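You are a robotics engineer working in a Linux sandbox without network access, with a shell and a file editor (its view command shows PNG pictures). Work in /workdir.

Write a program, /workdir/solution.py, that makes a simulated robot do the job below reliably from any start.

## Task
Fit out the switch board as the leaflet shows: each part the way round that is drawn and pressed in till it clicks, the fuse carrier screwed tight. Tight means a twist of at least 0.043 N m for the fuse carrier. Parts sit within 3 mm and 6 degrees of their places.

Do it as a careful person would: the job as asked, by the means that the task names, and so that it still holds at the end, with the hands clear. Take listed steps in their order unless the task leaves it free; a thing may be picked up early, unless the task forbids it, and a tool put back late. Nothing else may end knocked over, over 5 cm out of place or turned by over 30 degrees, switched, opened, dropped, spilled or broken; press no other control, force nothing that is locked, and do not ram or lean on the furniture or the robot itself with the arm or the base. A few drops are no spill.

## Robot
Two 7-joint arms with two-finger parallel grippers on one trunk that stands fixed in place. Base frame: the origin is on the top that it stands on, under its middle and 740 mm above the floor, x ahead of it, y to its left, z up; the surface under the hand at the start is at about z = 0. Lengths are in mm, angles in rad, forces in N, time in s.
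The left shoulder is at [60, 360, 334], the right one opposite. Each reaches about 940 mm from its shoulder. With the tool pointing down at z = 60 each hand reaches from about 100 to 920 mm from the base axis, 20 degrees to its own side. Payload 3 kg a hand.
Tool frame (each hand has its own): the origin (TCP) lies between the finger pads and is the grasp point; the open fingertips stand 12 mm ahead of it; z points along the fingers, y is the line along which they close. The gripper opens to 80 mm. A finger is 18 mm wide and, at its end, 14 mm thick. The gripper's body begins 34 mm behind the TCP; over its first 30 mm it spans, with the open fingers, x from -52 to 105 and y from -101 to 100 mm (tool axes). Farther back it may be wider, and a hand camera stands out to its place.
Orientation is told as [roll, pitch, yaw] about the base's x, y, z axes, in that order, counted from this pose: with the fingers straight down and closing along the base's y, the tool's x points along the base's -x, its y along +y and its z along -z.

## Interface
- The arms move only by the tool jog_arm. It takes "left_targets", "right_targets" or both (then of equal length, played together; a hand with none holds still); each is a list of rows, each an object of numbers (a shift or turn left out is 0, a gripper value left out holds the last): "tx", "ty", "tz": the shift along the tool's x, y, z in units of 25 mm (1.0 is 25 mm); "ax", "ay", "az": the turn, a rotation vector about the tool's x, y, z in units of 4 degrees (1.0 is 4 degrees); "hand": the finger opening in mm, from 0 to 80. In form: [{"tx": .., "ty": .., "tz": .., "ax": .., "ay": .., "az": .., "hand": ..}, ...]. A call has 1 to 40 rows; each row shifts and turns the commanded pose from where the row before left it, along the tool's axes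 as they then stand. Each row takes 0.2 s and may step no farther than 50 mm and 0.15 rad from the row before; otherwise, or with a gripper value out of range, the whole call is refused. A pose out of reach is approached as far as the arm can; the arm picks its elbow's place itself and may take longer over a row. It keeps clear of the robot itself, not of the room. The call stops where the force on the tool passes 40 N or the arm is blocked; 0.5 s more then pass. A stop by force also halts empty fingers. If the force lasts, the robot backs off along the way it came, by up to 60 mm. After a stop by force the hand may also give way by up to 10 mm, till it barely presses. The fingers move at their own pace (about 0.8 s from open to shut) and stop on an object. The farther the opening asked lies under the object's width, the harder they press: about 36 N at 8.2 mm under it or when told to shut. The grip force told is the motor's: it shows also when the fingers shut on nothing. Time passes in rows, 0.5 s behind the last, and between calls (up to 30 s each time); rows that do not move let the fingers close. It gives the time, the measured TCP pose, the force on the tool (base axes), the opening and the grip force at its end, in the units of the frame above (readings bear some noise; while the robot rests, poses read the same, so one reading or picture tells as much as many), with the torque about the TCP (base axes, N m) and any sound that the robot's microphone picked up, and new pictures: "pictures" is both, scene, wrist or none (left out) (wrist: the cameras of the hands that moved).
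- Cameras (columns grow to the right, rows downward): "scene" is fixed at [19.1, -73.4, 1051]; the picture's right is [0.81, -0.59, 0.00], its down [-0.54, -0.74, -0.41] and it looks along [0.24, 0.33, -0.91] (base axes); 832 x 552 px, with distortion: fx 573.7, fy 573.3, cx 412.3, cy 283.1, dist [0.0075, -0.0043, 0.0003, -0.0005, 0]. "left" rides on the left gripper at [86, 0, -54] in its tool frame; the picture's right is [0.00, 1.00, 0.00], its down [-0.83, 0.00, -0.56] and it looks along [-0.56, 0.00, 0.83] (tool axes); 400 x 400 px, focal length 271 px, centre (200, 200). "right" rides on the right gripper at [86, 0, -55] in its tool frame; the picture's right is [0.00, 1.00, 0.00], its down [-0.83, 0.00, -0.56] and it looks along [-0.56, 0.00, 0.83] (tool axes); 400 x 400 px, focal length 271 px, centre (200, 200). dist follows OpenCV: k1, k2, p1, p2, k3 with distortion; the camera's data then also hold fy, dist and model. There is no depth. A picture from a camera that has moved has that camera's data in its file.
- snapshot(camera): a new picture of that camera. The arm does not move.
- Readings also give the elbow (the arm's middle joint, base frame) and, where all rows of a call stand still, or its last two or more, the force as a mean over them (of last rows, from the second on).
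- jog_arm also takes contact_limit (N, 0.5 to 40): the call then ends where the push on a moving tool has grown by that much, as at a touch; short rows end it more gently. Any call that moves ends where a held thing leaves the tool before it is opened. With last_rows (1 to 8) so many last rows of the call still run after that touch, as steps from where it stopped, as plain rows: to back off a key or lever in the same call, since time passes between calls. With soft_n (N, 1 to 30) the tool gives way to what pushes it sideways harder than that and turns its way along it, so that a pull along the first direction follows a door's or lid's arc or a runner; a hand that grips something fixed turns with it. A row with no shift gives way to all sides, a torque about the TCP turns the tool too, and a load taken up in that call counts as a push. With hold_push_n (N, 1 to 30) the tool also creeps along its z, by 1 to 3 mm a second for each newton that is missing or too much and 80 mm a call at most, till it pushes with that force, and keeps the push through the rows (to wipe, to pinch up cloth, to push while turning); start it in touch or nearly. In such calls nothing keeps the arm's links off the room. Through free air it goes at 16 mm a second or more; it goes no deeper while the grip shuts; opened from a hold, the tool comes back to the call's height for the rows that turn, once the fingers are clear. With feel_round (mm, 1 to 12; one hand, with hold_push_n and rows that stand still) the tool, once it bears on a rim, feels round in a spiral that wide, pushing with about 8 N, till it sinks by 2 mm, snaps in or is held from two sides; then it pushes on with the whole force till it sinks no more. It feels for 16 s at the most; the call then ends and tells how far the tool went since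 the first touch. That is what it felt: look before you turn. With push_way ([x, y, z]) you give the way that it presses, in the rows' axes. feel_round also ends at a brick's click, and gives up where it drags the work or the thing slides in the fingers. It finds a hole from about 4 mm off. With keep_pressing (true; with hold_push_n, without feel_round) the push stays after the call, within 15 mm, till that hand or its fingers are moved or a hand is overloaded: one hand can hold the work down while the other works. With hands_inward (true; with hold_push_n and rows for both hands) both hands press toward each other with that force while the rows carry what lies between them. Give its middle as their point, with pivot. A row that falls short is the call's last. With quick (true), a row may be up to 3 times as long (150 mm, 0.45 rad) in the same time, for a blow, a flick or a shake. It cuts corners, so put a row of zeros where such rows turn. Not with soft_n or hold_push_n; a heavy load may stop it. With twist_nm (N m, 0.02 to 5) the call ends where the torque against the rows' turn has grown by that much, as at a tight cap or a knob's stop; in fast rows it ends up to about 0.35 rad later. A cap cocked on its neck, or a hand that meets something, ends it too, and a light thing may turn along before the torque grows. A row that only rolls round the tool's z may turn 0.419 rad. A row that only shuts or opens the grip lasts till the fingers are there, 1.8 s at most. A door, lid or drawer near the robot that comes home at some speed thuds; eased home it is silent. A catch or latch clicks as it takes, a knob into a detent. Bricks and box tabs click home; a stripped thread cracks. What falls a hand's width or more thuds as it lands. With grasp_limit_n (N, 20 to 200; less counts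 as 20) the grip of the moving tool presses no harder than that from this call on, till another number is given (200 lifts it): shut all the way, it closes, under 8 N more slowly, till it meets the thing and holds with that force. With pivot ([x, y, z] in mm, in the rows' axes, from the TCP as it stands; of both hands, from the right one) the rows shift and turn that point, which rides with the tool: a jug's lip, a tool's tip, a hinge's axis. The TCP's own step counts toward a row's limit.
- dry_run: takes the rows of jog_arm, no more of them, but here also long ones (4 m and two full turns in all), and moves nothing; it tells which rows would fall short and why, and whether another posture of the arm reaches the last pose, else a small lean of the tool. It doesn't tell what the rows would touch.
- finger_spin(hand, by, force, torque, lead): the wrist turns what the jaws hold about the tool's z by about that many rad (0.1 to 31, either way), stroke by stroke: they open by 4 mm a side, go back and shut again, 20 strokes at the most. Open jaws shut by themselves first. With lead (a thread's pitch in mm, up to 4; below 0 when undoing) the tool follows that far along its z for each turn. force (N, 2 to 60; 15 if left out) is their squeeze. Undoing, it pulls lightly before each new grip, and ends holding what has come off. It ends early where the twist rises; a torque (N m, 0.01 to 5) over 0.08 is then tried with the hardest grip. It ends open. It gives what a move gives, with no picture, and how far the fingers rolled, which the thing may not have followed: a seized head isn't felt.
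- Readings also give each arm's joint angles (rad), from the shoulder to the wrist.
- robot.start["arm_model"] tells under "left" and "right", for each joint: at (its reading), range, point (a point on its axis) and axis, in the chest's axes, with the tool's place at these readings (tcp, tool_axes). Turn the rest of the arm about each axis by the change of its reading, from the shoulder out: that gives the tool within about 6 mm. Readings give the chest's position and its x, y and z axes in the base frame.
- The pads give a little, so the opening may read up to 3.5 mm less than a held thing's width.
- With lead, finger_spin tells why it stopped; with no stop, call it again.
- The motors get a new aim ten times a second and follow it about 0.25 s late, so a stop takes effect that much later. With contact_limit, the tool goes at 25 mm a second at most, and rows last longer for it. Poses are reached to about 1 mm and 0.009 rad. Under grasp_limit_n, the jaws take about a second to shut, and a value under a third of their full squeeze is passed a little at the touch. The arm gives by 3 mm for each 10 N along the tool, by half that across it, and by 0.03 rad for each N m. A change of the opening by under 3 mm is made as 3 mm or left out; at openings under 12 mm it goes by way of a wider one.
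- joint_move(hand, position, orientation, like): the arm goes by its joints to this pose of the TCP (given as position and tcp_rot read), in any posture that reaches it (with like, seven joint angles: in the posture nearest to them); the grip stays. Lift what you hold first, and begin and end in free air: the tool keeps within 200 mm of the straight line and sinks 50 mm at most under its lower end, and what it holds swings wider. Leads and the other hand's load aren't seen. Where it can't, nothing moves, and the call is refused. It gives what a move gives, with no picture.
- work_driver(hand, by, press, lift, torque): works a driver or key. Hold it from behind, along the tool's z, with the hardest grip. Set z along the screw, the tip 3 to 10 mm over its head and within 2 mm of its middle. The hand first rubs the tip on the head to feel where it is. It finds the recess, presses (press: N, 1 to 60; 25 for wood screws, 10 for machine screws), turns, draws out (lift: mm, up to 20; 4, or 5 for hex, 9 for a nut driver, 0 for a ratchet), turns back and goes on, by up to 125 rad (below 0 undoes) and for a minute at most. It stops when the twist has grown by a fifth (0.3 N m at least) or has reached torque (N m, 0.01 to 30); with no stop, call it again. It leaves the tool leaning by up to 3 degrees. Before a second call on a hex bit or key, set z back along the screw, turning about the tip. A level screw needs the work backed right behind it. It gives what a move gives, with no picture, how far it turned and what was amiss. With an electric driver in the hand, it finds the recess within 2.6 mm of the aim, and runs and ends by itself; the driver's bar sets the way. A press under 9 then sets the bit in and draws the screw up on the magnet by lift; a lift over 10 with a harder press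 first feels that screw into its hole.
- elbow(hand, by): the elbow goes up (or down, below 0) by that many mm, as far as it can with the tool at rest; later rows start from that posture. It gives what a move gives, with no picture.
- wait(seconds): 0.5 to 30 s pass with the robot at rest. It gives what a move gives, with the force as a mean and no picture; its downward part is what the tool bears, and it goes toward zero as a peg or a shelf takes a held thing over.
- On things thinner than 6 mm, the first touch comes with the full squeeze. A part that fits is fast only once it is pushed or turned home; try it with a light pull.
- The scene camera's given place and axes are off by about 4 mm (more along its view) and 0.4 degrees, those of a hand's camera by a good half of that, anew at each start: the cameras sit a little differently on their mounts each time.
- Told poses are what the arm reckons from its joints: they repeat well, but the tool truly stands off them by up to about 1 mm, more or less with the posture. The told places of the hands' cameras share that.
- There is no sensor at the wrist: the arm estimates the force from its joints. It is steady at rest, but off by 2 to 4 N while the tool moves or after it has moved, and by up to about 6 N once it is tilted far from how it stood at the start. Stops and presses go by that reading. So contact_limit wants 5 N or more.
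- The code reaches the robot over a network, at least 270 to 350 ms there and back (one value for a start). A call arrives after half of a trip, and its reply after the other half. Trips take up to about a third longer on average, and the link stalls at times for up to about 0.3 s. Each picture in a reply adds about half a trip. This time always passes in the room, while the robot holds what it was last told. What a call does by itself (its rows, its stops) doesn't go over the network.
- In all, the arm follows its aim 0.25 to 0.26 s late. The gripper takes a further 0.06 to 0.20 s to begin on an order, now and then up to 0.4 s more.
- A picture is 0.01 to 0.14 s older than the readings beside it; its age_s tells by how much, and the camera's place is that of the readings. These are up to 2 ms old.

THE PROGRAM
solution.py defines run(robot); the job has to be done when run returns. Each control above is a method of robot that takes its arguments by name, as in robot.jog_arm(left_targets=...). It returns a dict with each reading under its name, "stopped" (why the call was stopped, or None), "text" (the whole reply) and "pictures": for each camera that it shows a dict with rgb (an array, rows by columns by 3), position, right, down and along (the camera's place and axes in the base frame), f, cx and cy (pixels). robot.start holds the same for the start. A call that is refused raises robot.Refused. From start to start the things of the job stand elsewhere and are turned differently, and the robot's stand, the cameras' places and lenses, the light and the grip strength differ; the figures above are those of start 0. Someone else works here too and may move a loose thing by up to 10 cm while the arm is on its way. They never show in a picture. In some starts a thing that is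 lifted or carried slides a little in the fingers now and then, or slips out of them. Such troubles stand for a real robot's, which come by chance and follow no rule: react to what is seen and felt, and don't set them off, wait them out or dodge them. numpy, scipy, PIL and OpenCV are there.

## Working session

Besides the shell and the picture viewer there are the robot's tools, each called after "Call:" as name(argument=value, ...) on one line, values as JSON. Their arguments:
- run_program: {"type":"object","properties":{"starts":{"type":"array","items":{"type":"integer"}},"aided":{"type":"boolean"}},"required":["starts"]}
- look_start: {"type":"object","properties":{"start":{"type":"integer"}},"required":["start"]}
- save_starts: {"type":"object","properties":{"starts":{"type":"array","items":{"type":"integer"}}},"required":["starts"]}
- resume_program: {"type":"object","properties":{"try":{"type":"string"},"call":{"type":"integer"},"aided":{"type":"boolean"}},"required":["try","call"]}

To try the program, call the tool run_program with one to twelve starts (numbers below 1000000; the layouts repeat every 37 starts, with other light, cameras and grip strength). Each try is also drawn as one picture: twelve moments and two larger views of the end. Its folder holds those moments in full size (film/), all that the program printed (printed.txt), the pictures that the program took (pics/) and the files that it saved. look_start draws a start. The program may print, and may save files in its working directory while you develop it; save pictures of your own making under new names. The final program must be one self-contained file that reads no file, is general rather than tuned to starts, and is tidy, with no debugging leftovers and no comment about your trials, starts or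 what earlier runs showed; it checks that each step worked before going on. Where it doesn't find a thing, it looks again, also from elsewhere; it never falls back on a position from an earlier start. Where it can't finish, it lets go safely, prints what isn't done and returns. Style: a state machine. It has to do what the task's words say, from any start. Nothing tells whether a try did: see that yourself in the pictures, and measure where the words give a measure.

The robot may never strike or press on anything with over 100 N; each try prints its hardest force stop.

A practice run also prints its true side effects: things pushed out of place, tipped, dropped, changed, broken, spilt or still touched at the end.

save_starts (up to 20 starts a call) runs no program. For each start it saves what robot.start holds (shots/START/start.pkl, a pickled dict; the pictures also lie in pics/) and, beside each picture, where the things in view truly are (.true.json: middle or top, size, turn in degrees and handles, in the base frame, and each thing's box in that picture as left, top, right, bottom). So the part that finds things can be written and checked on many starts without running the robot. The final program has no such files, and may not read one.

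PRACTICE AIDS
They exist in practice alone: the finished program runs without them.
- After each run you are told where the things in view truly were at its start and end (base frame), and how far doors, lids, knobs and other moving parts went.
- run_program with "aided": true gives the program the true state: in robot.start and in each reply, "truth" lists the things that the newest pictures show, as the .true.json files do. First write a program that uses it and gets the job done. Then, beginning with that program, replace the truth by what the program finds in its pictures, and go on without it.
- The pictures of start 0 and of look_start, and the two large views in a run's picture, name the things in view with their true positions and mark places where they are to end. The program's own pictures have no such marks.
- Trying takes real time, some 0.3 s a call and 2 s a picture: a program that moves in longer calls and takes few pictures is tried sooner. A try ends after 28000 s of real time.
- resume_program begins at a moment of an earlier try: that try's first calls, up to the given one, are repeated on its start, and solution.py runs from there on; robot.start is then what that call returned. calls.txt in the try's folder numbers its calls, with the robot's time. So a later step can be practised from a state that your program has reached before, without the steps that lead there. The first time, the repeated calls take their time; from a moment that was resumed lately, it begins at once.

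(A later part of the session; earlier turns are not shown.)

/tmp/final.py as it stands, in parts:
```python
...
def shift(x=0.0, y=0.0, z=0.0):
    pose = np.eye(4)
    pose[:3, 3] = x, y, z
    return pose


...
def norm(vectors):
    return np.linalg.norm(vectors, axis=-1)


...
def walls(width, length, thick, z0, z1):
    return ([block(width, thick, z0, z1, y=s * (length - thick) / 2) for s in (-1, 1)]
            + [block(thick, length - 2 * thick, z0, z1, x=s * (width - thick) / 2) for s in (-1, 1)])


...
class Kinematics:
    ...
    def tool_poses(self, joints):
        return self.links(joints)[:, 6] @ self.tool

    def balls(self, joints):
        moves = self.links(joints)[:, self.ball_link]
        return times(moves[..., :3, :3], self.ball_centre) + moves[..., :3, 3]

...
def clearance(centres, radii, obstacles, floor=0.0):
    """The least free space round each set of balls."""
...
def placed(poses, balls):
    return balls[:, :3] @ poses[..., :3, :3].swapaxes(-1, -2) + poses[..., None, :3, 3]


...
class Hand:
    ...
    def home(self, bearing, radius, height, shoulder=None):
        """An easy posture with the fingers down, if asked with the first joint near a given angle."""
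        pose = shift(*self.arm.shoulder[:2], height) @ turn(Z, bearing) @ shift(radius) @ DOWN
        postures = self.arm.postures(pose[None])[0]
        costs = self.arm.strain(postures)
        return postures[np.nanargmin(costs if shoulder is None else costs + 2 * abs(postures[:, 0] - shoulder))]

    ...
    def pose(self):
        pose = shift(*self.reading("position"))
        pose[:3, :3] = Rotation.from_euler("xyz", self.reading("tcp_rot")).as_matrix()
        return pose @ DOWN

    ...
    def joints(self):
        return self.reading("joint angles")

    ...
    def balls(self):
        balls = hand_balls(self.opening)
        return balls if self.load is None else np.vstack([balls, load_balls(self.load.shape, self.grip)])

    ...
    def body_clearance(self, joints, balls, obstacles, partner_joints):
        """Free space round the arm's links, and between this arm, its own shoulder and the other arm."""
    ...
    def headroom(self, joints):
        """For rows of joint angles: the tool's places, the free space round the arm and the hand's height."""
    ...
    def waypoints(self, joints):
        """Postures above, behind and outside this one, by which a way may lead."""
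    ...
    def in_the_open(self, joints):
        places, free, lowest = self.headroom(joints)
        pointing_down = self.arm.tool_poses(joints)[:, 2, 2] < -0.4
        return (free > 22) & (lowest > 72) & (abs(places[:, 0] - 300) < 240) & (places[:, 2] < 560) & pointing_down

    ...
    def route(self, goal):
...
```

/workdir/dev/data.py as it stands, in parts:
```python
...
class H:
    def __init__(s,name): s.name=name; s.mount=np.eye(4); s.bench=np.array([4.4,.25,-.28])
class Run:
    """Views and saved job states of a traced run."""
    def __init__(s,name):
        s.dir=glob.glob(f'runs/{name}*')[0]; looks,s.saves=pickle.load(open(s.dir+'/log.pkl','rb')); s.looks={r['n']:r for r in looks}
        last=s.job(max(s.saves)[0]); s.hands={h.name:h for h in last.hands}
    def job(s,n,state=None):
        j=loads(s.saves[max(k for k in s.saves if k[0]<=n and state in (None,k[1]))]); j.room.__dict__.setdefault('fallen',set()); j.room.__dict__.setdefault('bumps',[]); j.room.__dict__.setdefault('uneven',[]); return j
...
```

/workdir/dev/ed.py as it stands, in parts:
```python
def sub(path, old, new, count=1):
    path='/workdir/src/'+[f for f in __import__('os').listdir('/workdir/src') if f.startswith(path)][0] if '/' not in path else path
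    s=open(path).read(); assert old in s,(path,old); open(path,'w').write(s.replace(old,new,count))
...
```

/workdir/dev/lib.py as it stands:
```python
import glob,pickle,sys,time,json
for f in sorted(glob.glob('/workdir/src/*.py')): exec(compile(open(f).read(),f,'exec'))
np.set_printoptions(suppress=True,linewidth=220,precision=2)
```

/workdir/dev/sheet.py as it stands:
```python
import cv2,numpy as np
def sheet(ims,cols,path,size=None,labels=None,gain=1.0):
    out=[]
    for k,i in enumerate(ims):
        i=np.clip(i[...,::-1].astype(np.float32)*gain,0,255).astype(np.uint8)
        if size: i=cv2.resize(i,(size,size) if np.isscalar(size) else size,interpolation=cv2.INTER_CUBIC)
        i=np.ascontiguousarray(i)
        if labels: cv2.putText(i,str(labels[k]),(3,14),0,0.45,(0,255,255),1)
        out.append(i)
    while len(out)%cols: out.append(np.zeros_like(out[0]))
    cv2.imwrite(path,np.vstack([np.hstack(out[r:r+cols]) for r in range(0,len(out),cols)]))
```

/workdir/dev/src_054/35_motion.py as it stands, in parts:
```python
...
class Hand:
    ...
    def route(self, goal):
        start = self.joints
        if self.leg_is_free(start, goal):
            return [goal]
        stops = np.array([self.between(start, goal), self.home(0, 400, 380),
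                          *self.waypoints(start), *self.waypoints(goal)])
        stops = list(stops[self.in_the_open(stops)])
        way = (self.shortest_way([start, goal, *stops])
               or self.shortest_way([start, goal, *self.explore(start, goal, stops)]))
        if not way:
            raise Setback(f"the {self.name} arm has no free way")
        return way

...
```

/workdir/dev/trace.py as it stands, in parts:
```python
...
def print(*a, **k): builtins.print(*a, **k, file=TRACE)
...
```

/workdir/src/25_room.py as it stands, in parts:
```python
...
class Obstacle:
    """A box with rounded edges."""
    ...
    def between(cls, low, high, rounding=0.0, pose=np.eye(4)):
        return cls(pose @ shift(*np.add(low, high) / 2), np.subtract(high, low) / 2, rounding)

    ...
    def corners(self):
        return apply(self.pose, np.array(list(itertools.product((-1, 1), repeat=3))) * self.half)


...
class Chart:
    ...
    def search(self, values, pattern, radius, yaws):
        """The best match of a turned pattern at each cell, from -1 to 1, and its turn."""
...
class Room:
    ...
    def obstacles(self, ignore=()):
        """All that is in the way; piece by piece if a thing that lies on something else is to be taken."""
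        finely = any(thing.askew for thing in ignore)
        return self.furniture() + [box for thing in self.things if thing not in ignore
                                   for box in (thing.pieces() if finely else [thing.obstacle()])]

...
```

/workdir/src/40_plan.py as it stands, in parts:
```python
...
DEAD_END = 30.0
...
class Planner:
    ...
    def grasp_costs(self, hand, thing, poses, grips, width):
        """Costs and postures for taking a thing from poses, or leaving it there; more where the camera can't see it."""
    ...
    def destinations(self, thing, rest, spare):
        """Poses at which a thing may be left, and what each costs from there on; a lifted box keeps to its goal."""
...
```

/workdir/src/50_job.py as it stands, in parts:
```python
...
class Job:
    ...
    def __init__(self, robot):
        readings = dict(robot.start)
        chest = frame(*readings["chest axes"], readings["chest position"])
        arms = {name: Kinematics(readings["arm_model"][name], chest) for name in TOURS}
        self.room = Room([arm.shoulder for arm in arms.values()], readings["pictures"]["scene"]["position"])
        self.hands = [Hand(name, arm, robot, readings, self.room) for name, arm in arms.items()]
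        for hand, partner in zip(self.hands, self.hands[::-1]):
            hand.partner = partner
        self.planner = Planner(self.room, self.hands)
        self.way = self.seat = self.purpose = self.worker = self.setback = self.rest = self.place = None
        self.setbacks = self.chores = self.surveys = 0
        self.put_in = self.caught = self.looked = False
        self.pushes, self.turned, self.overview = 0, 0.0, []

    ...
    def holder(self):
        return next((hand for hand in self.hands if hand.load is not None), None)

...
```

View /workdir/runs/060_start191/film.png

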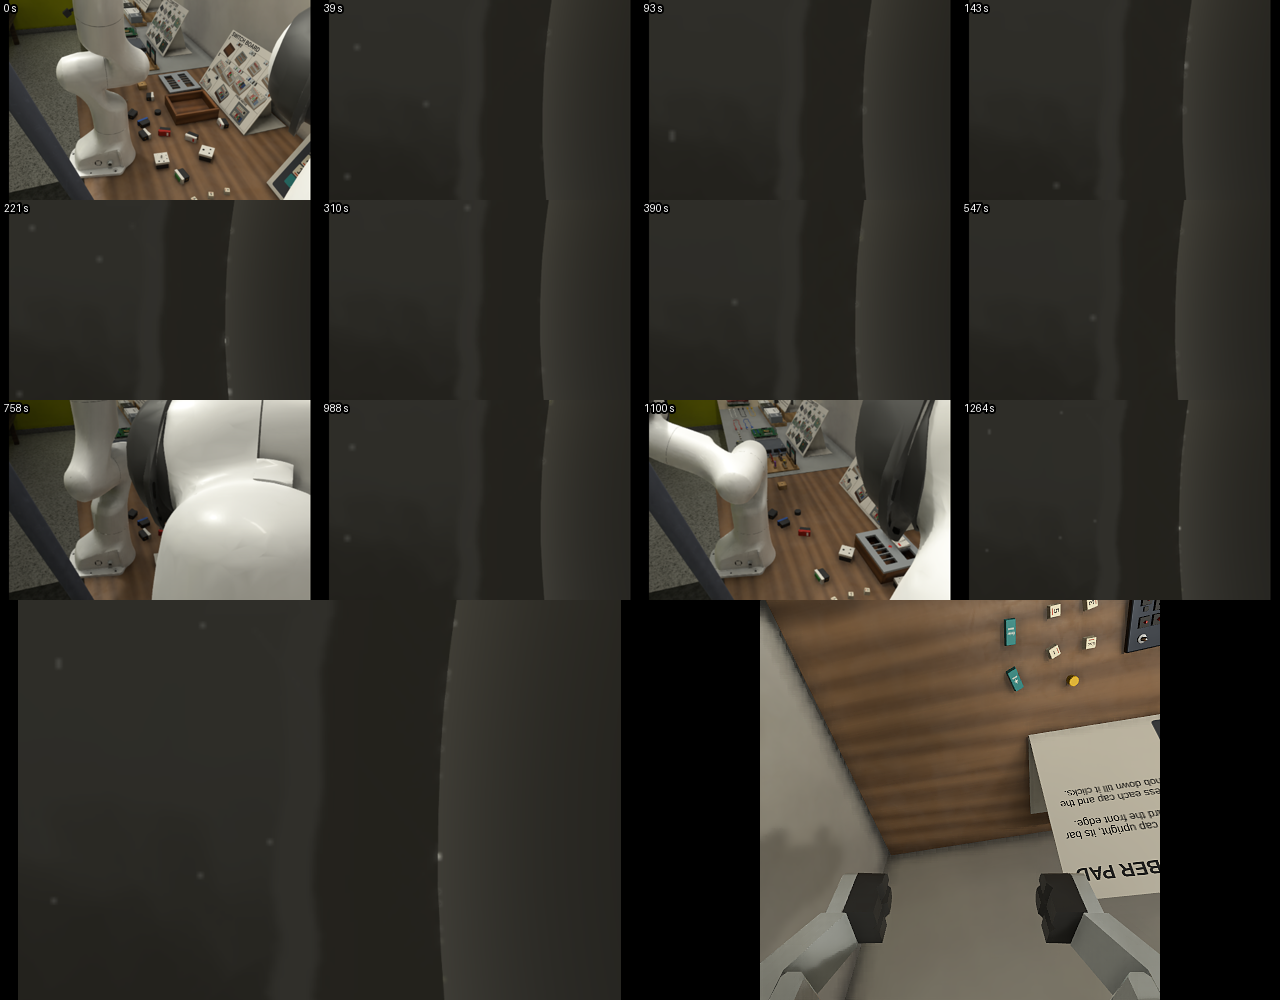

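```bash
cd /workdir; sed -n 283,322p src/40_plan.py; cat > /tmp/t1.py <<'E'
exec(open('dev/data.py').read())
r=Run('060_start191')
print([k for k in r.saves if k[0]>=535])
j=r.job(549,'SET_DOWN')
hand,thing=j.holder,j.holder.load
print(hand.name, hand.joints, hand.pose, hand.grip, hand.partner.joints, hand.partner.parked, j.rest, j.setbacks)
print('headroom now',hand.headroom(hand.joints[None]))
poses,later=j.planner.destinations(thing,j.rest,j.way.spare)
costs,postures=j.planner.grasp_costs(hand,thing,poses,[hand.grip]*len(poses),hand.opening)
c=costs+np.minimum(later,DEAD_END)
for i in np.argsort(c)[:8]:
    try: w=len(hand.route(postures[i]))
    except Setback as e: w=e
    print(c[i].round(2),costs[i].round(2),poses[i][:3,3],postures[i],hand.headroom(postures[i][None]),w)
E
python3 /tmp/t1.py
```

```text
    def seat_costs(self, poses):
        """How awkward the seats are to reach and the carrier to turn, with the box at each of these poses."""
        balls, spin = hand_balls(CAP + 8), np.array(STEPS[-2].seats) @ inv(front_grips("fuse carrier")[0][0])
        free = clearance(placed(poses[:, None] @ spin, balls), balls[:, 3], self.room.leaflets).min(1)
        worst = np.where(free > 8, 0.0, np.inf)
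        for step in self.room.steps:
            grips, left = front_grips(step.kind)[0][:4], np.isfinite(worst)
            paths = [approach(raised(pose, 5) @ step.seats[0] @ inv(grip)) for pose in poses[left] for grip in grips]
            costs = np.array([hand.reach(paths, hand_balls(54), self.room.things)[0] for hand in self.hands])
            if step.kind == "grid plate":
                costs += self.plate_costs()[:, None]
            worst[left] = np.maximum(worst[left], costs.min(0).reshape(-1, len(grips)).min(1))
        return worst

    def loose_parts(self):
        return [thing for thing in self.room.things if thing.kind in SMALL_PARTS and thing.kind != "fuse stand"]

    def in_the_way(self, pose):
        """The loose parts that lie where the box would stand at this pose."""
        site = Obstacle.between(SHAPES["back box"].low, SHAPES["back box"].high, pose=pose)
        return [part for part in self.loose_parts() if site.distance(part.obstacle().corners()).min() < 8]

    def destinations(self, thing, rest, spare):
        """Poses at which a thing may be left, and what each costs from there on; a lifted box keeps to its goal."""
        room = self.room
        poses = self.free_poses(thing, rest, room.obstacles([thing]) + list(spare))
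        if thing is room.base:
            if thing in room.things:
                poses += self.free_poses(thing, rest, room.obstacles([thing] + self.loose_parts()) + list(spare))
            elif not self.in_the_way(rest) and all(spot.distance(rest[:3, 3] + 10 * Z) > 0 for spot in room.uneven):
                poses.append(rest)
            extra = [0.7 * len(self.in_the_way(pose)) - 2 * (pose is rest) for pose in poses]
            return poses, self.board_costs(poses) + extra if poses else []
        if wrong_way_up(thing.kind, rest) or thing.askew:
            return poses, np.full(len(poses), 14 - 10 * max(rest[2, 2], -0.95) * wrong_way_up(thing.kind, rest))
        step = next(step for step in room.steps if step.kind == thing.kind)
        return poses, np.minimum([way.cost for way in self.direct(step, thing, poses)], DEAD_END) if poses else []

    def detour(self, thing, spare=()):
[(535, 'CHOOSE'), (535, 'HAND_OVER'), (547, 'CHOOSE'), (547, 'SET_DOWN'), (549, 'RECOVER'), (549, 'CHOOSE'), (549, 'SET_DOWN'), (549, 'FINISH'), (553, 'LAST')]
right [ 2.19 -0.54 -1.59  2.64  0.08  0.16 -1.16] [[  0.01  -1.    -0.02 421.2 ]
 [ -0.81  -0.02   0.59 -24.1 ]
 [ -0.59   0.01  -0.81 198.1 ]
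 [  0.     0.     0.     1.  ]] [[ 0.   -1.    0.01  0.31]
 [-1.   -0.    0.    0.31]
 [-0.   -0.01 -1.   12.51]
 [ 0.    0.    0.    1.  ]] [ 0.35 -1.23 -0.73  2.35 -0.7   1.83  0.8 ] [ 0.42 -1.28 -0.74  2.35 -0.75  1.88  0.85] [[1. 0. 0. 0.]
 [0. 1. 0. 0.]
 [0. 0. 1. 0.]
 [0. 0. 0. 1.]] 15
headroom now (array([[420.86, -23.75, 198.15]]), array([58.07]), array([160.56]))
1.56 0.38 [430.  20.  22.] [ 0.37  0.36  0.4   2.3  -0.28  0.52 -3.19] (array([[429.01,  19.24, 104.51]]), array([25.85]), array([70.])) the right arm has no free way
1.81 0.79 [430.  20.  22.] [-0.08  0.53  0.85  2.24 -0.67  0.66  0.21] (array([[431.  ,  20.81, 104.51]]), array([23.28]), array([70.])) the right arm has no free way
1.89 0.75 [240. 310.  22.] [ 0.61  1.01  0.92  1.54 -0.89  1.06 -0.33] (array([[239.81, 311.28, 104.51]]), array([16.46]), array([70.])) the right arm has no free way
1.9 0.76 [240. 310.  22.] [ 0.59  1.02  0.94  1.55 -0.9   1.06  1.24] (array([[241.24, 310.2 , 104.51]]), array([18.4]), array([70.])) the right arm has no free way
2.03 0.73 [240. 310.  22.] [ 0.62  0.99  0.89  1.56 -0.87  1.02 -1.9 ] (array([[238.74, 309.86, 104.51]]), array([14.33]), array([70.])) the right arm has no free way
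2.06 0.91 [240. 310.  22.] [ 0.6   1.    0.91  1.57 -0.88  1.02 -3.47] (array([[240.16, 308.78, 104.51]]), array([18.13]), array([70.])) the right arm has no free way
2.23 1.94 [430.  20.  22.] [ 1.7   0.53 -0.86  2.25  0.68  0.64 -2.28] (array([[429.27,  20.96, 104.52]]), array([30.44]), array([70.01])) the right arm has no free way
2.24 0.3 [430.  10.  22.] [ 0.74  0.32  0.04  2.31 -0.01  0.51  0.78] (array([[431.17,   9.52, 104.51]]), array([56.85]), array([70.])) the right arm has no free way
```

```bash
cd /workdir; cat >> /tmp/t1.py <<'E'
goal=postures[np.argsort(c)[7]]; start=hand.joints
stops = np.array([hand.between(start, goal), hand.home(0, 400, 380), *hand.waypoints(start), *hand.waypoints(goal)])
print(hand.in_the_open(stops))
def why(self,start,end):
        share = np.linspace(0, 1, int(abs(end - start).max() / 0.06) + 3)[:, None]
        places, free, lowest = self.headroom(start + (end - start) * share)
        covered = share[:, 0] * abs(end - start).max()
        needed = np.minimum(min(free[0], 8.0) - 3 + 40 * covered, min(free[-1], 8.0) - 3 + 40 * covered[::-1])
        line = places[0] + (places[-1] - places[0]) * share
        return np.array([(free - np.minimum(needed, 24)).min(), lowest.min() -( min(lowest[0], lowest[-1], 75) - 8), 150-norm(places - line).max(), places[:, 2].min() -( min(places[0, 2], places[-1, 2]) - 35)]).round()
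for s in stops: print(s, hand.headroom(s[None])[0][0].round(), why(hand,start,s), why(hand,s,goal))
print(why(hand,start,goal), why(hand,start,hand.parked))
E
sed -i 's/^for i in np.argsort(c)\[:8\]:/for i in []:/' /tmp/t1.py; python3 /tmp/t1.py | tail -22; cat src/30_arm.py
```

```text
 [0. 1. 0. 0.]
 [0. 0. 1. 0.]
 [0. 0. 0. 1.]] 15
headroom now (array([[420.86, -23.75, 198.15]]), array([58.07]), array([160.56]))
[False False False False  True False False False False  True False False False False False False]
[ 1.52  0.2  -0.68  2.49  0.94  0.29 -0.78] [426.  -7. 151.] [-68.  45.  78.  35.] [ 15.   8. 142.  35.]
[-0.   -0.49 -0.    2.44  0.    1.19 -0.  ] [ 460. -360.  380.] [-34.  94.  72.  35.] [-10.   8.  84.  35.]
[ 1.88 -0.53 -1.25  2.62  0.06  0.34 -1.06] [421. -24. 268.] [ 15.  94. 148.  35.] [-92.   8.  59.  35.]
[ 1.5  -0.67 -0.94  2.61  0.01  0.6  -1.02] [422. -77. 341.] [  3.  94. 140.  35.] [-107.    8.   77.   35.]
[ 1.86 -0.55 -1.24  2.66  0.04  0.31 -1.06] [411. -33. 258.] [ 18.  94. 148.  35.] [-93.   8.  58.  35.]
[ 1.52 -0.62 -0.83  2.51  0.06  0.66 -0.93] [411. -33. 388.] [  3.  94. 137.  35.] [-111.    8.   91.   35.]
[ 0.75 -0.27  0.    2.69  0.    0.72 -1.16] [353. -87. 220.] [-11.  94.  81.  35.] [  3.   8. 137.  35.]
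[ 0.75 -0.46  0.    2.52  0.    1.08 -1.16] [353. -87. 340.] [-1. 94. 92. 35.] [-27.   8. 126.  35.]
[ 1.15 -0.49 -0.45  2.5   0.06  0.91 -1.06] [382. -60. 364.] [  3.  94. 119.  35.] [-45.   8. 117.  35.]
[ 0.72  0.17  0.07  2.3  -0.    0.68  0.78] [431.  10. 175.] [-90.  73.  36.  35.] [ 17.   8. 149.  35.]
[ 0.15  0.02  0.63  2.24 -0.    0.9   0.78] [432.   9. 265.] [-108.   94.   27.   35.] [  3.   8. 140.  35.]
[ 0.65  0.08  0.13  2.46 -0.    0.61  0.78] [400. -21. 165.] [-98.  63.  45.  35.] [  3.   8. 148.  35.]
[ 0.84 -0.15 -0.06  2.35 -0.    0.95  0.78] [400. -21. 295.] [-31.  94.  77.  35.] [  3.   8. 139.  35.]
[ 0.78 -0.27  0.    2.69  0.    0.72  0.78] [344. -78. 220.] [-12.  94.  81.  35.] [  3.   8. 137.  35.]
[ 0.78 -0.46  0.    2.52  0.    1.08  0.78] [344. -78. 340.] [-1. 94. 92. 35.] [-21.   8. 126.  35.]
[ 0.81 -0.3  -0.03  2.44 -0.01  1.01  0.78] [372. -50. 317.] [-4. 94. 87. 35.] [  3.   8. 133.  35.]
[-80.   8.  18.  35.] [ 2. 94. 50. 35.]
# ----------------------------------------------------------------------------
# Kinematics and clearances
# ----------------------------------------------------------------------------

DOWN = frame(-X, Y, -Z)
FOLDED = 2.81
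CAMERA = frame(Y, (-0.8274, 0, -0.5616), (-0.5616, 0, 0.8274), (86, 0, -54.5))


def spun(axis, angles):
    """Rotation matrices about one axis, for an array of angles."""
    cross = np.cross(np.eye(3), axis)
    angles = np.asarray(angles)[..., None, None]
    return np.eye(3) + np.sin(angles) * cross + (1 - np.cos(angles)) * (cross @ cross)


def times(matrices, vectors):
    return (matrices @ np.asarray(vectors)[..., None])[..., 0]


def angle_about(axis, start, end):
    return np.arctan2(np.cross(start, end) @ axis, (start * end).sum(-1) - (start @ axis) * (end @ axis))


def two_turns(outer, inner, start, end):
    """Both pairs of angles about two square axes that take start to end (nan if none)."""
    start, end = np.broadcast_arrays(unit(start), unit(end))
    a, b = (end @ outer)[..., None], (start @ inner)[..., None]
    rest = 1 - a ** 2 - b ** 2
    side = np.sqrt(np.where(rest > -1e-3, np.maximum(rest, 0), np.nan)) * np.cross(outer, inner)
    between = np.stack([a * outer + b * inner + side, a * outer + b * inner - side])
    return angle_about(outer, between, end), angle_about(inner, start, between)


def hand_balls(opening):
    """Balls (x, y, z, radius) that fill the hand, in its tool frame."""
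    balls = [(x, y, -43, 9) for x in (-9, 9) for y in np.linspace(-92, 92, 15)]
    balls += [(0, y, -75, 24 if abs(y) > 50 else 32) for y in np.linspace(-80, 80, 7)]
    balls += [(-39, y, z, 15) for y in (-7, 7) for z in (-53, -68)]
    balls += [(*centre, 9) for centre in apply(CAMERA, block(12, 12, -23, -11))]
    balls += [(60, 0, -88, 14), (0, 0, -130, 58), (0, 0, -190, 55)]
    for s in (-1, 1):
        balls += [(x, s * (opening / 2 + y), z, 5) for x in (-4.5, 4.5) for y in (5, 9.5) for z in (7, -2)]
        balls += [(0, s * (opening / 2 + 13), -14, 10), (0, s * (opening / 2 + 16), -27, 11)]
    return np.array(balls, float)


ROUGH_HAND = np.array([(0, y, -60, 50) for y in (-65, 0, 65)] + [(75, 0, -62, 38), (0, 0, -150, 65), (0, 0, 0, 35)])


def load_balls(shape, pose):
    """Balls that roughly fill a held thing."""
    radius = min((shape.high - shape.low).min() / 2, 10.0)
    spans = [np.linspace(a + radius, b - radius, int((b - a) / 24) + 2) for a, b in zip(shape.low, shape.high)]
    centres = apply(pose, np.unique(list(itertools.product(*spans)), axis=0))
    return np.c_[centres, np.full(len(centres), radius)]


class Kinematics:
    """One seven-joint arm, built from the model that the robot tells."""

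    SWINGS = np.r_[0, np.outer([0.04, 0.1, *np.arange(0.2, 3.1, 0.13)], [1, -1]).ravel()]

    def __init__(self, model, chest):
        self.at = np.array(model["at"])
        self.low, self.high = np.array(model["range"]).T
        self.high[3] = min(self.high[3], FOLDED)
        self.axes = unit(np.array(model["axis"]) @ chest[:3, :3].T)
        self.points = apply(chest, model["point"])
        self.tool = chest @ frame(*model["tool_axes"], model["tcp"])
        self.shoulder = self.points[0]
        shoulder, _, upper, elbow, wrist = self.points[:5]
        forearm = self.axes[4] * np.sign(self.axes[4] @ (elbow - wrist))
        balls = [(0, shoulder + s * 65 * self.axes[1], 66) for s in (-1, 1)]
        balls += [(1, shoulder + k * (upper - shoulder), 62) for k in (0.3, 0.55, 0.8)]
        balls += [(2, elbow + s * 50 * self.axes[3], 62) for s in (-1, 1)]
        balls += [(4, wrist + k * forearm, 58) for k in (360, 290, 220, 0)]
        balls += [(4, wrist + k * forearm + 70 * self.axes[5], 52) for k in (160, 80, 0)]
        self.ball_link, self.ball_centre, self.ball_radius = (np.array(column) for column in zip(*balls))

    def links(self, joints):
        """How each link has moved from the model's posture, for rows of joint angles."""
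        moves = np.tile(np.eye(4), (len(joints), 7, 1, 1))
        for j in range(7):
            moves[:, j, :3, :3] = spun(self.axes[j], joints[:, j] - self.at[j])
            moves[:, j, :3, 3] = self.points[j] - moves[:, j, :3, :3] @ self.points[j]
            if j:
                moves[:, j] = moves[:, j - 1] @ moves[:, j]
        return moves

    def tool_poses(self, joints):
        return self.links(joints)[:, 6] @ self.tool

    def balls(self, joints):
        moves = self.links(joints)[:, self.ball_link]
        return times(moves[..., :3, :3], self.ball_centre) + moves[..., :3, 3]

    def postures(self, poses):
        """Postures that reach each pose, sampled along the last joint; nan where there is none."""
        axes, shoulder, elbow, wrist = self.axes, self.shoulder, self.points[3], self.points[4]
        whole = poses @ inv(self.tool)
        outward = poses[:, :3, 3] - shoulder
        level = whole[:, :3, :3].transpose(0, 2, 1) @ np.cross(Z, outward)[..., None]
        d7 = self.SWINGS - angle_about(axes[6], axes[5], level[..., 0])[:, None]
        back = spun(axes[6], -d7)
        rotation = whole[:, None, :3, :3] @ back
        carried = times(back, wrist - self.points[6]) + self.points[6]
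        stretch = times(whole[:, None, :3, :3], carried) + whole[:, None, :3, 3] - shoulder
        a, b = wrist - elbow, shoulder - elbow
        cosine = (a @ a + b @ b - (stretch ** 2).sum(-1)) / (2 * norm(a) * norm(b))
        folded = angle_about(axes[3], a, b)
        d4 = folded - np.arccos(np.where(abs(cosine) <= 1, cosine, np.nan))
        bend = spun(axes[3], d4)
        seen = times(bend.swapaxes(-1, -2), b) - a
        d5, d6 = two_turns(axes[4], axes[5], times(rotation.swapaxes(-1, -2), -stretch), seen)
        upper = rotation @ (bend @ spun(axes[4], d5) @ spun(axes[5], d6)).swapaxes(-1, -2)
        d1, d2 = two_turns(axes[0], axes[1], axes[2], upper @ axes[2])
        left = (spun(axes[0], d1) @ spun(axes[1], d2)).swapaxes(-1, -2) @ upper
        across = unit(np.cross(axes[2], axes[3]))
        d3 = angle_about(axes[2], across, left @ across)
        joints = np.stack(np.broadcast_arrays(d1, d2, d3, d4, d5, d6, d7), -1) + self.at
        middle = (self.low + self.high) / 2
        joints = (joints - middle + np.pi) % (2 * np.pi) - np.pi + middle
        return np.moveaxis(joints, 2, 0).reshape(len(poses), -1, 7)

    def strain(self, joints):
        """How awkward postures are; inf at a joint's end."""
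        spare = np.minimum(joints - self.low, self.high - joints)
        cost = 0.35 * abs(joints[..., 2]) + 0.25 * abs(joints[..., 4]) + 1.0 * (joints[..., 5] < 0.1)
        cost += 4 * np.maximum(0.22 - spare, 0).sum(-1) + 2 * np.maximum(0.8 - joints[..., 3], 0)
        cost += 0.5 * np.maximum(abs(joints[..., [0, 2]]) - 1.3, 0).sum(-1)
        return np.where(spare.min(-1) > 0.03, cost, np.inf)

    def follow(self, joints, poses):
        """Where short straight moves to the poses leave the joints; nan if they fall short."""
        for _ in range(7):
            moves = self.links(joints)
            tool = moves[:, 6] @ self.tool
            error = np.c_[(poses - tool)[:, :3, 3] / 300,
                          Rotation.from_matrix(poses[:, :3, :3] @ tool[:, :3, :3].swapaxes(1, 2)).as_rotvec()]
            axes = times(moves[..., :3, :3], self.axes)
            points = times(moves[..., :3, :3], self.points) + moves[..., :3, 3]
            jacobian = np.concatenate([np.cross(axes, tool[:, None, :3, 3] - points) / 300, axes], 2)
            step = times(jacobian, np.linalg.solve(jacobian.swapaxes(1, 2) @ jacobian + 1e-4 * np.eye(6),
                                                   error[..., None])[..., 0])
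            joints = joints + step / np.maximum(1, abs(step).max(1, keepdims=True) / 0.25)
        return np.where(norm(error)[:, None] < 0.004, joints, np.nan)
```

```bash
cd /workdir; cat >> /tmp/t1.py <<'E'
print('-----')
def parts(self,q):
    q=q[None]; poses,balls=self.arm.tool_poses(q),self.balls(); centres=placed(poses,balls); out={}
    obs=self.room.obstacles() + [Obstacle(sheet.pose, sheet.half, 15) for sheet in self.room.leaflets]
    links=self.arm.balls(q)
    for i,o in enumerate(obs):
        a=clearance(centres,balls[:,3],[o])[0]; b=clearance(links[:,5:],self.arm.ball_radius[5:],[o])[0]
        if min(a,b)<24: out[i]=(o.pose[:3,3].round().tolist(),np.round(o.half).tolist(),round(a),round(b))
    out['self']=round(self.body_clearance(q,balls,[],self.partner.joints)[0])
    return out
for s in stops: print(hand.headroom(s[None])[0][0].round(), parts(hand,s))
print('parked',hand.parked,parts(hand,hand.parked), why(hand,hand.parked,goal))
for l in j.room.leaflets: print(l.corners().round())
E
python3 /tmp/t1.py | sed -n '/-----/,$p'; sed -n 1,200p src/25_room.py | grep -n "def \|class "; grep -n "def \|class " src/25_room.py | sed -n 1,80p
```

```text
-----
[426.  -7. 151.] {10: ([3.0, -351.0, 680.0], [0.0, 0.0, 0.0], 112, 21), 'self': 274}
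[ 460. -360.  380.] {10: ([3.0, -351.0, 680.0], [0.0, 0.0, 0.0], 345, -99), 'self': 241}
[421. -24. 268.] {10: ([3.0, -351.0, 680.0], [0.0, 0.0, 0.0], 231, 20), 'self': 246}
[422. -77. 341.] {10: ([3.0, -351.0, 680.0], [0.0, 0.0, 0.0], 303, 15), 11: ([0.0, -1305.0, 1000.0], [2000.0, 695.0, 1000.0], 303, -8), 'self': 235}
[411. -33. 258.] {10: ([3.0, -351.0, 680.0], [0.0, 0.0, 0.0], 221, 23), 'self': 232}
[411. -33. 388.] {10: ([3.0, -351.0, 680.0], [0.0, 0.0, 0.0], 351, -5), 11: ([0.0, -1305.0, 1000.0], [2000.0, 695.0, 1000.0], 351, 16), 'self': 270}
[353. -87. 220.] {10: ([3.0, -351.0, 680.0], [0.0, 0.0, 0.0], 185, -115), 'self': 233}
[353. -87. 340.] {10: ([3.0, -351.0, 680.0], [0.0, 0.0, 0.0], 305, -111), 'self': 235}
[382. -60. 364.] {10: ([3.0, -351.0, 680.0], [0.0, 0.0, 0.0], 326, -80), 'self': 260}
[431.  10. 175.] {10: ([3.0, -351.0, 680.0], [0.0, 0.0, 0.0], 140, 22), 'self': 282}
[432.   9. 265.] {10: ([3.0, -351.0, 680.0], [0.0, 0.0, 0.0], 230, -28), 'self': 302}
[400. -21. 165.] {10: ([3.0, -351.0, 680.0], [0.0, 0.0, 0.0], 130, -5), 'self': 284}
[400. -21. 295.] {10: ([3.0, -351.0, 680.0], [0.0, 0.0, 0.0], 260, -82), 'self': 315}
[344. -78. 220.] {10: ([3.0, -351.0, 680.0], [0.0, 0.0, 0.0], 185, -116), 'self': 242}
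[344. -78. 340.] {10: ([3.0, -351.0, 680.0], [0.0, 0.0, 0.0], 305, -110), 'self': 248}
[372. -50. 317.] {10: ([3.0, -351.0, 680.0], [0.0, 0.0, 0.0], 283, -126), 'self': 285}
parked [-0.21 -0.8  -0.    2.47  0.    1.47 -0.  ] {10: ([3.0, -351.0, 680.0], [0.0, 0.0, 0.0], 415, -137), 'self': 200} [ 3.  8. 38. 35.]
[[ 582. 1007.  -76.]
 [ 430. 1007.    0.]
 [ 582. 3007.  -76.]
 [ 430. 3007.    0.]
 [ 716. 1007.  193.]
 [ 564. 1007.  268.]
 [ 716. 3007.  193.]
 [ 564. 3007.  268.]]
[[ 647. -317.  -76.]
 [ 495. -317.    0.]
 [ 647.  103.  -76.]
 [ 495.  103.    0.]
 [ 781. -317.  193.]
 [ 629. -317.  268.]
 [ 781.  103.  193.]
 [ 629.  103.  268.]]
[[700. 330. -76.]
 [548. 322.   0.]
 [678. 750. -76.]
 [526. 742.   0.]
 [834. 337. 193.]
 [682. 329. 268.]
 [812. 757. 193.]
 [660. 749. 268.]]
5:class Obstacle:
8:    def __init__(self, pose, half, rounding=0.0):
12:    def between(cls, low, high, rounding=0.0, pose=np.eye(4)):
15:    def distance(self, points):
19:    def hides(self, points, eye):
26:    def corners(self):
30:def robot_body(shoulders):
41:def leaflet(foot, width=420.0):
46:class Thing:
52:    def __init__(self, kind, pose):
56:    def middle(self):
59:    def obstacle(self):
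62:    def pieces(self):
65:    def shown_by(self, views):
68:    def follow(self, views, least):
99:def lookalikes(kind):
103:def rested(shape, rotation, place):
109:def spins(count):
113:def leans(degrees):
117:def nearest(poses, other):
122:def tell_apart(kinds, pose, views, surround=0.0):
129:def face_match(shape, pose, view):
141:def bore_down(pose, views):
152:def along_fuse(pose, views):
165:def examine(kinds, guess, views, surround=0.0):
178:def identify(place, views, span=15.0):
5:class Obstacle:
8:    def __init__(self, pose, half, rounding=0.0):
12:    def between(cls, low, high, rounding=0.0, pose=np.eye(4)):
15:    def distance(self, points):
19:    def hides(self, points, eye):
26:    def corners(self):
30:def robot_body(shoulders):
41:def leaflet(foot, width=420.0):
46:class Thing:
52:    def __init__(self, kind, pose):
56:    def middle(self):
59:    def obstacle(self):
62:    def pieces(self):
65:    def shown_by(self, views):
68:    def follow(self, views, least):
99:def lookalikes(kind):
103:def rested(shape, rotation, place):
109:def spins(count):
113:def leans(degrees):
117:def nearest(poses, other):
122:def tell_apart(kinds, pose, views, surround=0.0):
129:def face_match(shape, pose, view):
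141:def bore_down(pose, views):
152:def along_fuse(pose, views):
165:def examine(kinds, guess, views, surround=0.0):
178:def identify(place, views, span=15.0):
214:def identify_askew(kind, place, views):
229:def best_of(results):
233:class Chart:
239:    def __init__(self, views, height, screens=()):
248:    def like(self, paint):
253:    def mean(self, values):
256:    def values_at(self, values, points):
259:    def bare(self):
265:    def search(self, values, pattern, radius, yaws):
276:    def peaks(self, scores, least, apart):
285:def beyond_plate(u, v):
289:def agreement(shape, pose, views):
295:def locate(shape, chart, values, pattern, views, height, tilts=(np.eye(4),), slack=ON_BENCH):
308:def find_box(views):
314:    def rim(u, v):
321:def find_plate(shape, views, height, **options):
325:    def face(u, v):
335:def find_loose_plate(views):
343:def find_propped(thing, views):
354:def arrow_way(pose, views):
366:class Room:
369:    def __init__(self, shoulders, camera):
381:    def steps(self):
385:    def furniture(self):
388:    def obstacles(self, ignore=()):
394:    def chart_furniture(self, views):
404:        def foot(u, v):
420:    def screens(self):
424:    def in_sight(self, place, views, count):
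434:    def past_screens(self, view, thing):
441:    def read_face(self, thing, view):
455:    def plausible(self, results):
460:    def near(self, place):
464:    def find_big_parts(self, views, held, place=None):
485:    def find_base(self, views, joined):
492:    def find_small_parts(self, views, held, place=None):
505:    def missing(self, held):
509:    def find_fallen(self, kind, views):
539:    def has_space(self, thing):
546:    def chart_parts(self, views, kinds, place=None):
577:    def boxes_round(self, chart, taken):
```

```bash
cd /workdir; sed -n 28,44p src/25_room.py; sed -n 366,420p src/25_room.py; python3 - <<'E'
import glob,json,re
seen={}
for f in sorted(glob.glob('runs/*/pics/000_scene.json')+glob.glob('shots/*/pics/*scene.json')):
    m=re.search(r'start(\d+)|shots/(\d+)',f); s=int(m.group(1) or m.group(2))
    seen[s]=[round(x) for x in json.load(open(f))['position']]
print(len(seen))
for s in sorted(seen,key=lambda s:seen[s][2])[:30]: print(s,s%37,seen[s])
E
```

```text
def robot_body(shoulders):
    """The camera mast and the arms' feet, with the berth that the robot gives them."""
    parts = [Obstacle.between((0, 0, -50), (0, 0, 20), 52), Obstacle.between((-80, -25, 85), (70, 25, 106), 2),
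             Obstacle.between((-2000, -20, 100), (15, 20, 2000), 14)]
    for x, y, _ in shoulders:
        parts += [Obstacle.between((x, y, 58), (x, y, 220), 101),
                  Obstacle.between((x - 150, y - 92, -50), (x + 25, y + 92, 22), 4),
                  Obstacle.between((x - 150, y - 70, 0), (x, y + 70, 130), 14)]
    return parts


def leaflet(foot, width=420.0):
    """An A3 sheet that leans back from the middle of its foot."""
    return Obstacle.between((0, -width / 2, -170), (300, width / 2, 0), pose=foot @ turn(Y, -63.5 * DEG))

class Room:
    """What stands where, and how far the board is fitted out."""

    def __init__(self, shoulders, camera):
        self.body = robot_body(shoulders)
        self.walls = [Obstacle.between((725, -2000, 0), (2000, 2000, 2000)), Obstacle(shift(*camera), (0, 0, 0), 90),
                      Obstacle.between((-2000, -2000, 0), (2000, -610, 2000)),
                      Obstacle.between((-2000, -2000, 0), (-350, 2000, 2000))]
        self.leaflets = [leaflet(shift(440), 3000)]
        self.neighbour = Obstacle.between((0, -600, 0), (725, 2000, 115))
        self.edge = self.base = None
        self.things, self.clutter, self.uneven, self.bumps, self.fallen = [], [], [], [], set()
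        self.done = 0

    @property
    def steps(self):
        """The leaflet's steps that are still to do."""
        return STEPS[self.done:]

    def furniture(self):
        return self.body + self.walls + self.leaflets + [self.neighbour] + self.clutter

    def obstacles(self, ignore=()):
        """All that is in the way; piece by piece if a thing that lies on something else is to be taken."""
        finely = any(thing.askew for thing in ignore)
        return self.furniture() + [box for thing in self.things if thing not in ignore
                                   for box in (thing.pieces() if finely else [thing.obstacle()])]

    def chart_furniture(self, views):
        """Finds the leaflets and the edge to the neighbouring bench."""
        chart = Chart(views, 0.0, self.body + [thing.obstacle() for thing in self.things])
        bare = chart.bare().any(0)
        shares = bare.sum(0) / np.maximum(chart.known.sum(0), 1)
        ends = chart.YS[(shares < 0.12) & (chart.known.sum(0) > 60) & (chart.YS > 300)]
        self.edge = edge = ends[0] if len(ends) else chart.YS[-1]
        self.neighbour = Obstacle.between((0, edge + 46, 0), (725, 2000, 115))
        self.leaflets = [leaflet(shift(430, edge + 1100), 2000)]

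        def foot(u, v):
            before, beside = (u < 0) & (u > -15), (u > 0) & (u < 70) & (abs(v) < 240)
            return np.where(abs(v) < 210, ((u > 0) & (u < 50)) - 1.0 * before, -0.7 * beside)

        chart.known[:, chart.YS > edge - 10] = False
        scores, yaws = chart.search(chart.known * (1 - 2.0 * bare), foot, 240, np.arange(-8, 8.1, 1) * DEG)
        seen = cv2.blur(np.float32(chart.known), (int(420 / chart.CELL), 3), borderType=cv2.BORDER_CONSTANT)
        scores *= (abs(chart.points[..., 0] - 500) < 110) * (chart.points[..., 1] < edge) / np.maximum(seen, 0.3) ** 0.5
        offsets = np.arange(-450, 451, chart.CELL)
        band = np.stack(np.broadcast_arrays(np.arange(8, 40, chart.CELL)[:, None], offsets, 0.0), -1)
        for cell in chart.peaks(scores, 0.36, 400):
            line = shift(*chart.points[cell]) @ turn(Z, yaws[cell])
            covered = chart.values_at(chart.known * (1 - 4.0 * bare), apply(line, band)).mean(0)
            fits = np.convolve(covered, np.ones(int(420 / chart.CELL)), "same") - abs(offsets) / 200
            self.leaflets.append(leaflet(line @ shift(y=offsets[fits.argmax()])))

    def screens(self):
117
24 24 [96, 971, 479]
36 36 [95, 907, 562]
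209 24 [150, 865, 603]
228 6 [42, 1280, 650]
154 6 [-133, 1625, 661]
203 18 [-95, 1101, 673]
157 9 [37, 1164, 678]
191 6 [3, -351, 680]
204 19 [55, 1156, 701]
18 18 [109, 1119, 739]
165 17 [-286, -347, 741]
190 5 [15, 1058, 744]
221 36 [99, 839, 766]
22 22 [14, 787, 820]
5 5 [151, 1050, 827]
227 5 [-52, 963, 832]
194 9 [-32, 1459, 861]
164 16 [52, -174, 863]
25 25 [-94, 1, 894]
224 2 [-194, -381, 909]
231 9 [80, -143, 939]
176 28 [50, -48, 966]
216 31 [-27, -2, 982]
213 28 [135, 209, 985]
27 27 [68, 67, 998]
28 28 [150, 94, 1001]
149 1 [102, -36, 1002]
31 31 [60, -91, 1009]
214 29 [-47, -102, 1013]
16 16 [32, 40, 1028]
```

```bash
cd /workdir; cat dev/ed.py; python3 - <<'E'
exec(open('dev/ed.py').read())
sub('25','def __init__(self, shoulders, camera):','def __init__(self, shoulders):')
sub('25','''(2000, 2000, 2000)), Obstacle(shift(*camera), (0, 0, 0), 90),''','''(2000, 2000, 2000)),''')
sub('50',''', readings["pictures"]["scene"]["position"])''',''')''')
sub('35','''self.home(0, 400, 380),
''','''self.home(0, 400, 380), self.parked,
''')
E
grep -n "Room(" dev/*.py | head; cat > /tmp/t2.py <<'E'
exec(open('dev/data.py').read())
r=Run('060_start191')
j=r.job(549,'SET_DOWN'); del j.room.walls[1]
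hand,thing=j.holder,j.holder.load; hand.snags=[]
poses,later=j.planner.destinations(thing,j.rest,j.way.spare)
costs,postures=j.planner.grasp_costs(hand,thing,poses,[hand.grip]*len(poses),hand.opening)
c=costs+np.minimum(later,DEAD_END)
for i in np.argsort(c)[:6]:
    try: w=len(hand.route(postures[i]))
    except Setback as e: w=e
    print(c[i].round(2),poses[i][:3,3],postures[i],w)
E
python3 /tmp/t2.py
```

```text
def sub(path, old, new, count=1):
    path='/workdir/src/'+[f for f in __import__('os').listdir('/workdir/src') if f.startswith(path)][0] if '/' not in path else path
    s=open(path).read(); assert old in s,(path,old); open(path,'w').write(s.replace(old,new,count))
def cut(path, start, end, new):
    """replace from start (inclusive) to end (exclusive)"""
    path='/workdir/src/'+[f for f in __import__('os').listdir('/workdir/src') if f.startswith(path)][0]
    s=open(path).read(); i=s.index(start); j=s.index(end,i+1) if end else len(s); open(path,'w').write(s[:i]+new+s[j:])
dev/det.py:8:    room=Room([(60,360,334),(60,-360,334)],(0,0,1100)); t1=time.time()
dev/final_036.py:2017:        self.room = Room([arm.shoulder for arm in arms.values()], readings["pictures"]["scene"]["position"])
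dev/final_044.py:2021:        self.room = Room([arm.shoulder for arm in arms.values()], readings["pictures"]["scene"]["position"])
dev/final_055.py:2045:        self.room = Room([arm.shoulder for arm in arms.values()], readings["pictures"]["scene"]["position"])
dev/surv.py:11:    room=Room([(60,360,334),(60,-360,334)],(0,0,1100))
dev/t6.py:6:    rd = dict(robot.start); room = Room(); L, R = Hand('left', robot, rd, room), Hand('right', robot, rd, room); L.partner, R.partner = R, L
dev/t7.py:3:    rd = dict(robot.start); room = Room([(60,360,334),(60,-360,334)], rd['pictures']['scene']['position'])
1.02 [430.  20.  22.] [ 0.75  0.33  0.04  2.29 -0.01  0.51  1.32] 1
1.24 [430.  20.  22.] [ 0.8   0.33  0.    2.31  0.    0.5  -3.39] 1
1.25 [430.  20.  22.] [ 0.8   0.34 -0.    2.28  0.    0.53 -0.25] 1
1.4 [430.  20.  22.] [ 0.85  0.34 -0.04  2.29  0.01  0.51 -1.82] 1
1.62 [240. 310.  22.] [ 0.61  1.01  0.92  1.54 -0.89  1.06 -0.33] 2
1.63 [240. 310.  22.] [ 0.59  1.02  0.94  1.55 -0.9   1.06  1.24] 3
```

```bash
cd /workdir; for d in runs/060_*; do echo "$d: $(grep -E '^[A-Z_]+: ' $d/trace.txt | sort | uniq -c | tr -s ' ' | tr '\n' ';' | cut -c1-420) $(tail -1 $d/trace.txt)"; done; df -h /workdir | tail -1
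```

```text
runs/060_start163:  END #608 1231s fitted 13 cpu 145
runs/060_start164:  1 FETCH: the back box is not where it was; END #648 1404s fitted 13 cpu 205
runs/060_start166:  1 FETCH: the fuse carrier is not where it was; 2 FETCH: the white switch slipped out of the fingers; 1 INSERT: the fuse carrier did not enter its seat; END #751 1637s fitted 13 cpu 218
runs/060_start167:  END #710 1507s fitted 13 cpu 193
runs/060_start178:  1 FETCH: the back box is not where it was; END #713 1582s fitted 13 cpu 241
runs/060_start179:  1 FETCH: the white switch slipped out of the fingers; END #625 1338s fitted 13 cpu 155
runs/060_start185:  END #653 1428s fitted 13 cpu 196
runs/060_start189:  END #648 1372s fitted 13 cpu 144
runs/060_start191:  2 FETCH: the white switch slipped out of the fingers; 1 INSERT: the fan regulator slipped out of the fingers; 1 INSERT: the white switch slipped out of the fingers; 1 SET_DOWN: something lies where the white switch was to go; 14 SET_DOWN: the right arm has no free way; END #553 1264s fitted 5 cpu 272
runs/060_start194:  1 INSERT: the fuse carrier did not enter its seat; END #675 1437s fitted 13 cpu 222
runs/060_start198:  1 FETCH: the white switch slipped out of the fingers; 1 HAND_OVER: the fuse carrier slipped out of the fingers; END #754 1531s fitted 13 cpu 171
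runs/060_start227:  2 FETCH: the grid plate slipped out of the fingers; 1 HAND_OVER: the charging port slipped out of the fingers; END #746 1592s fitted 13 cpu 204
/dev/vda        252G  5.9G   76G   8% /
```

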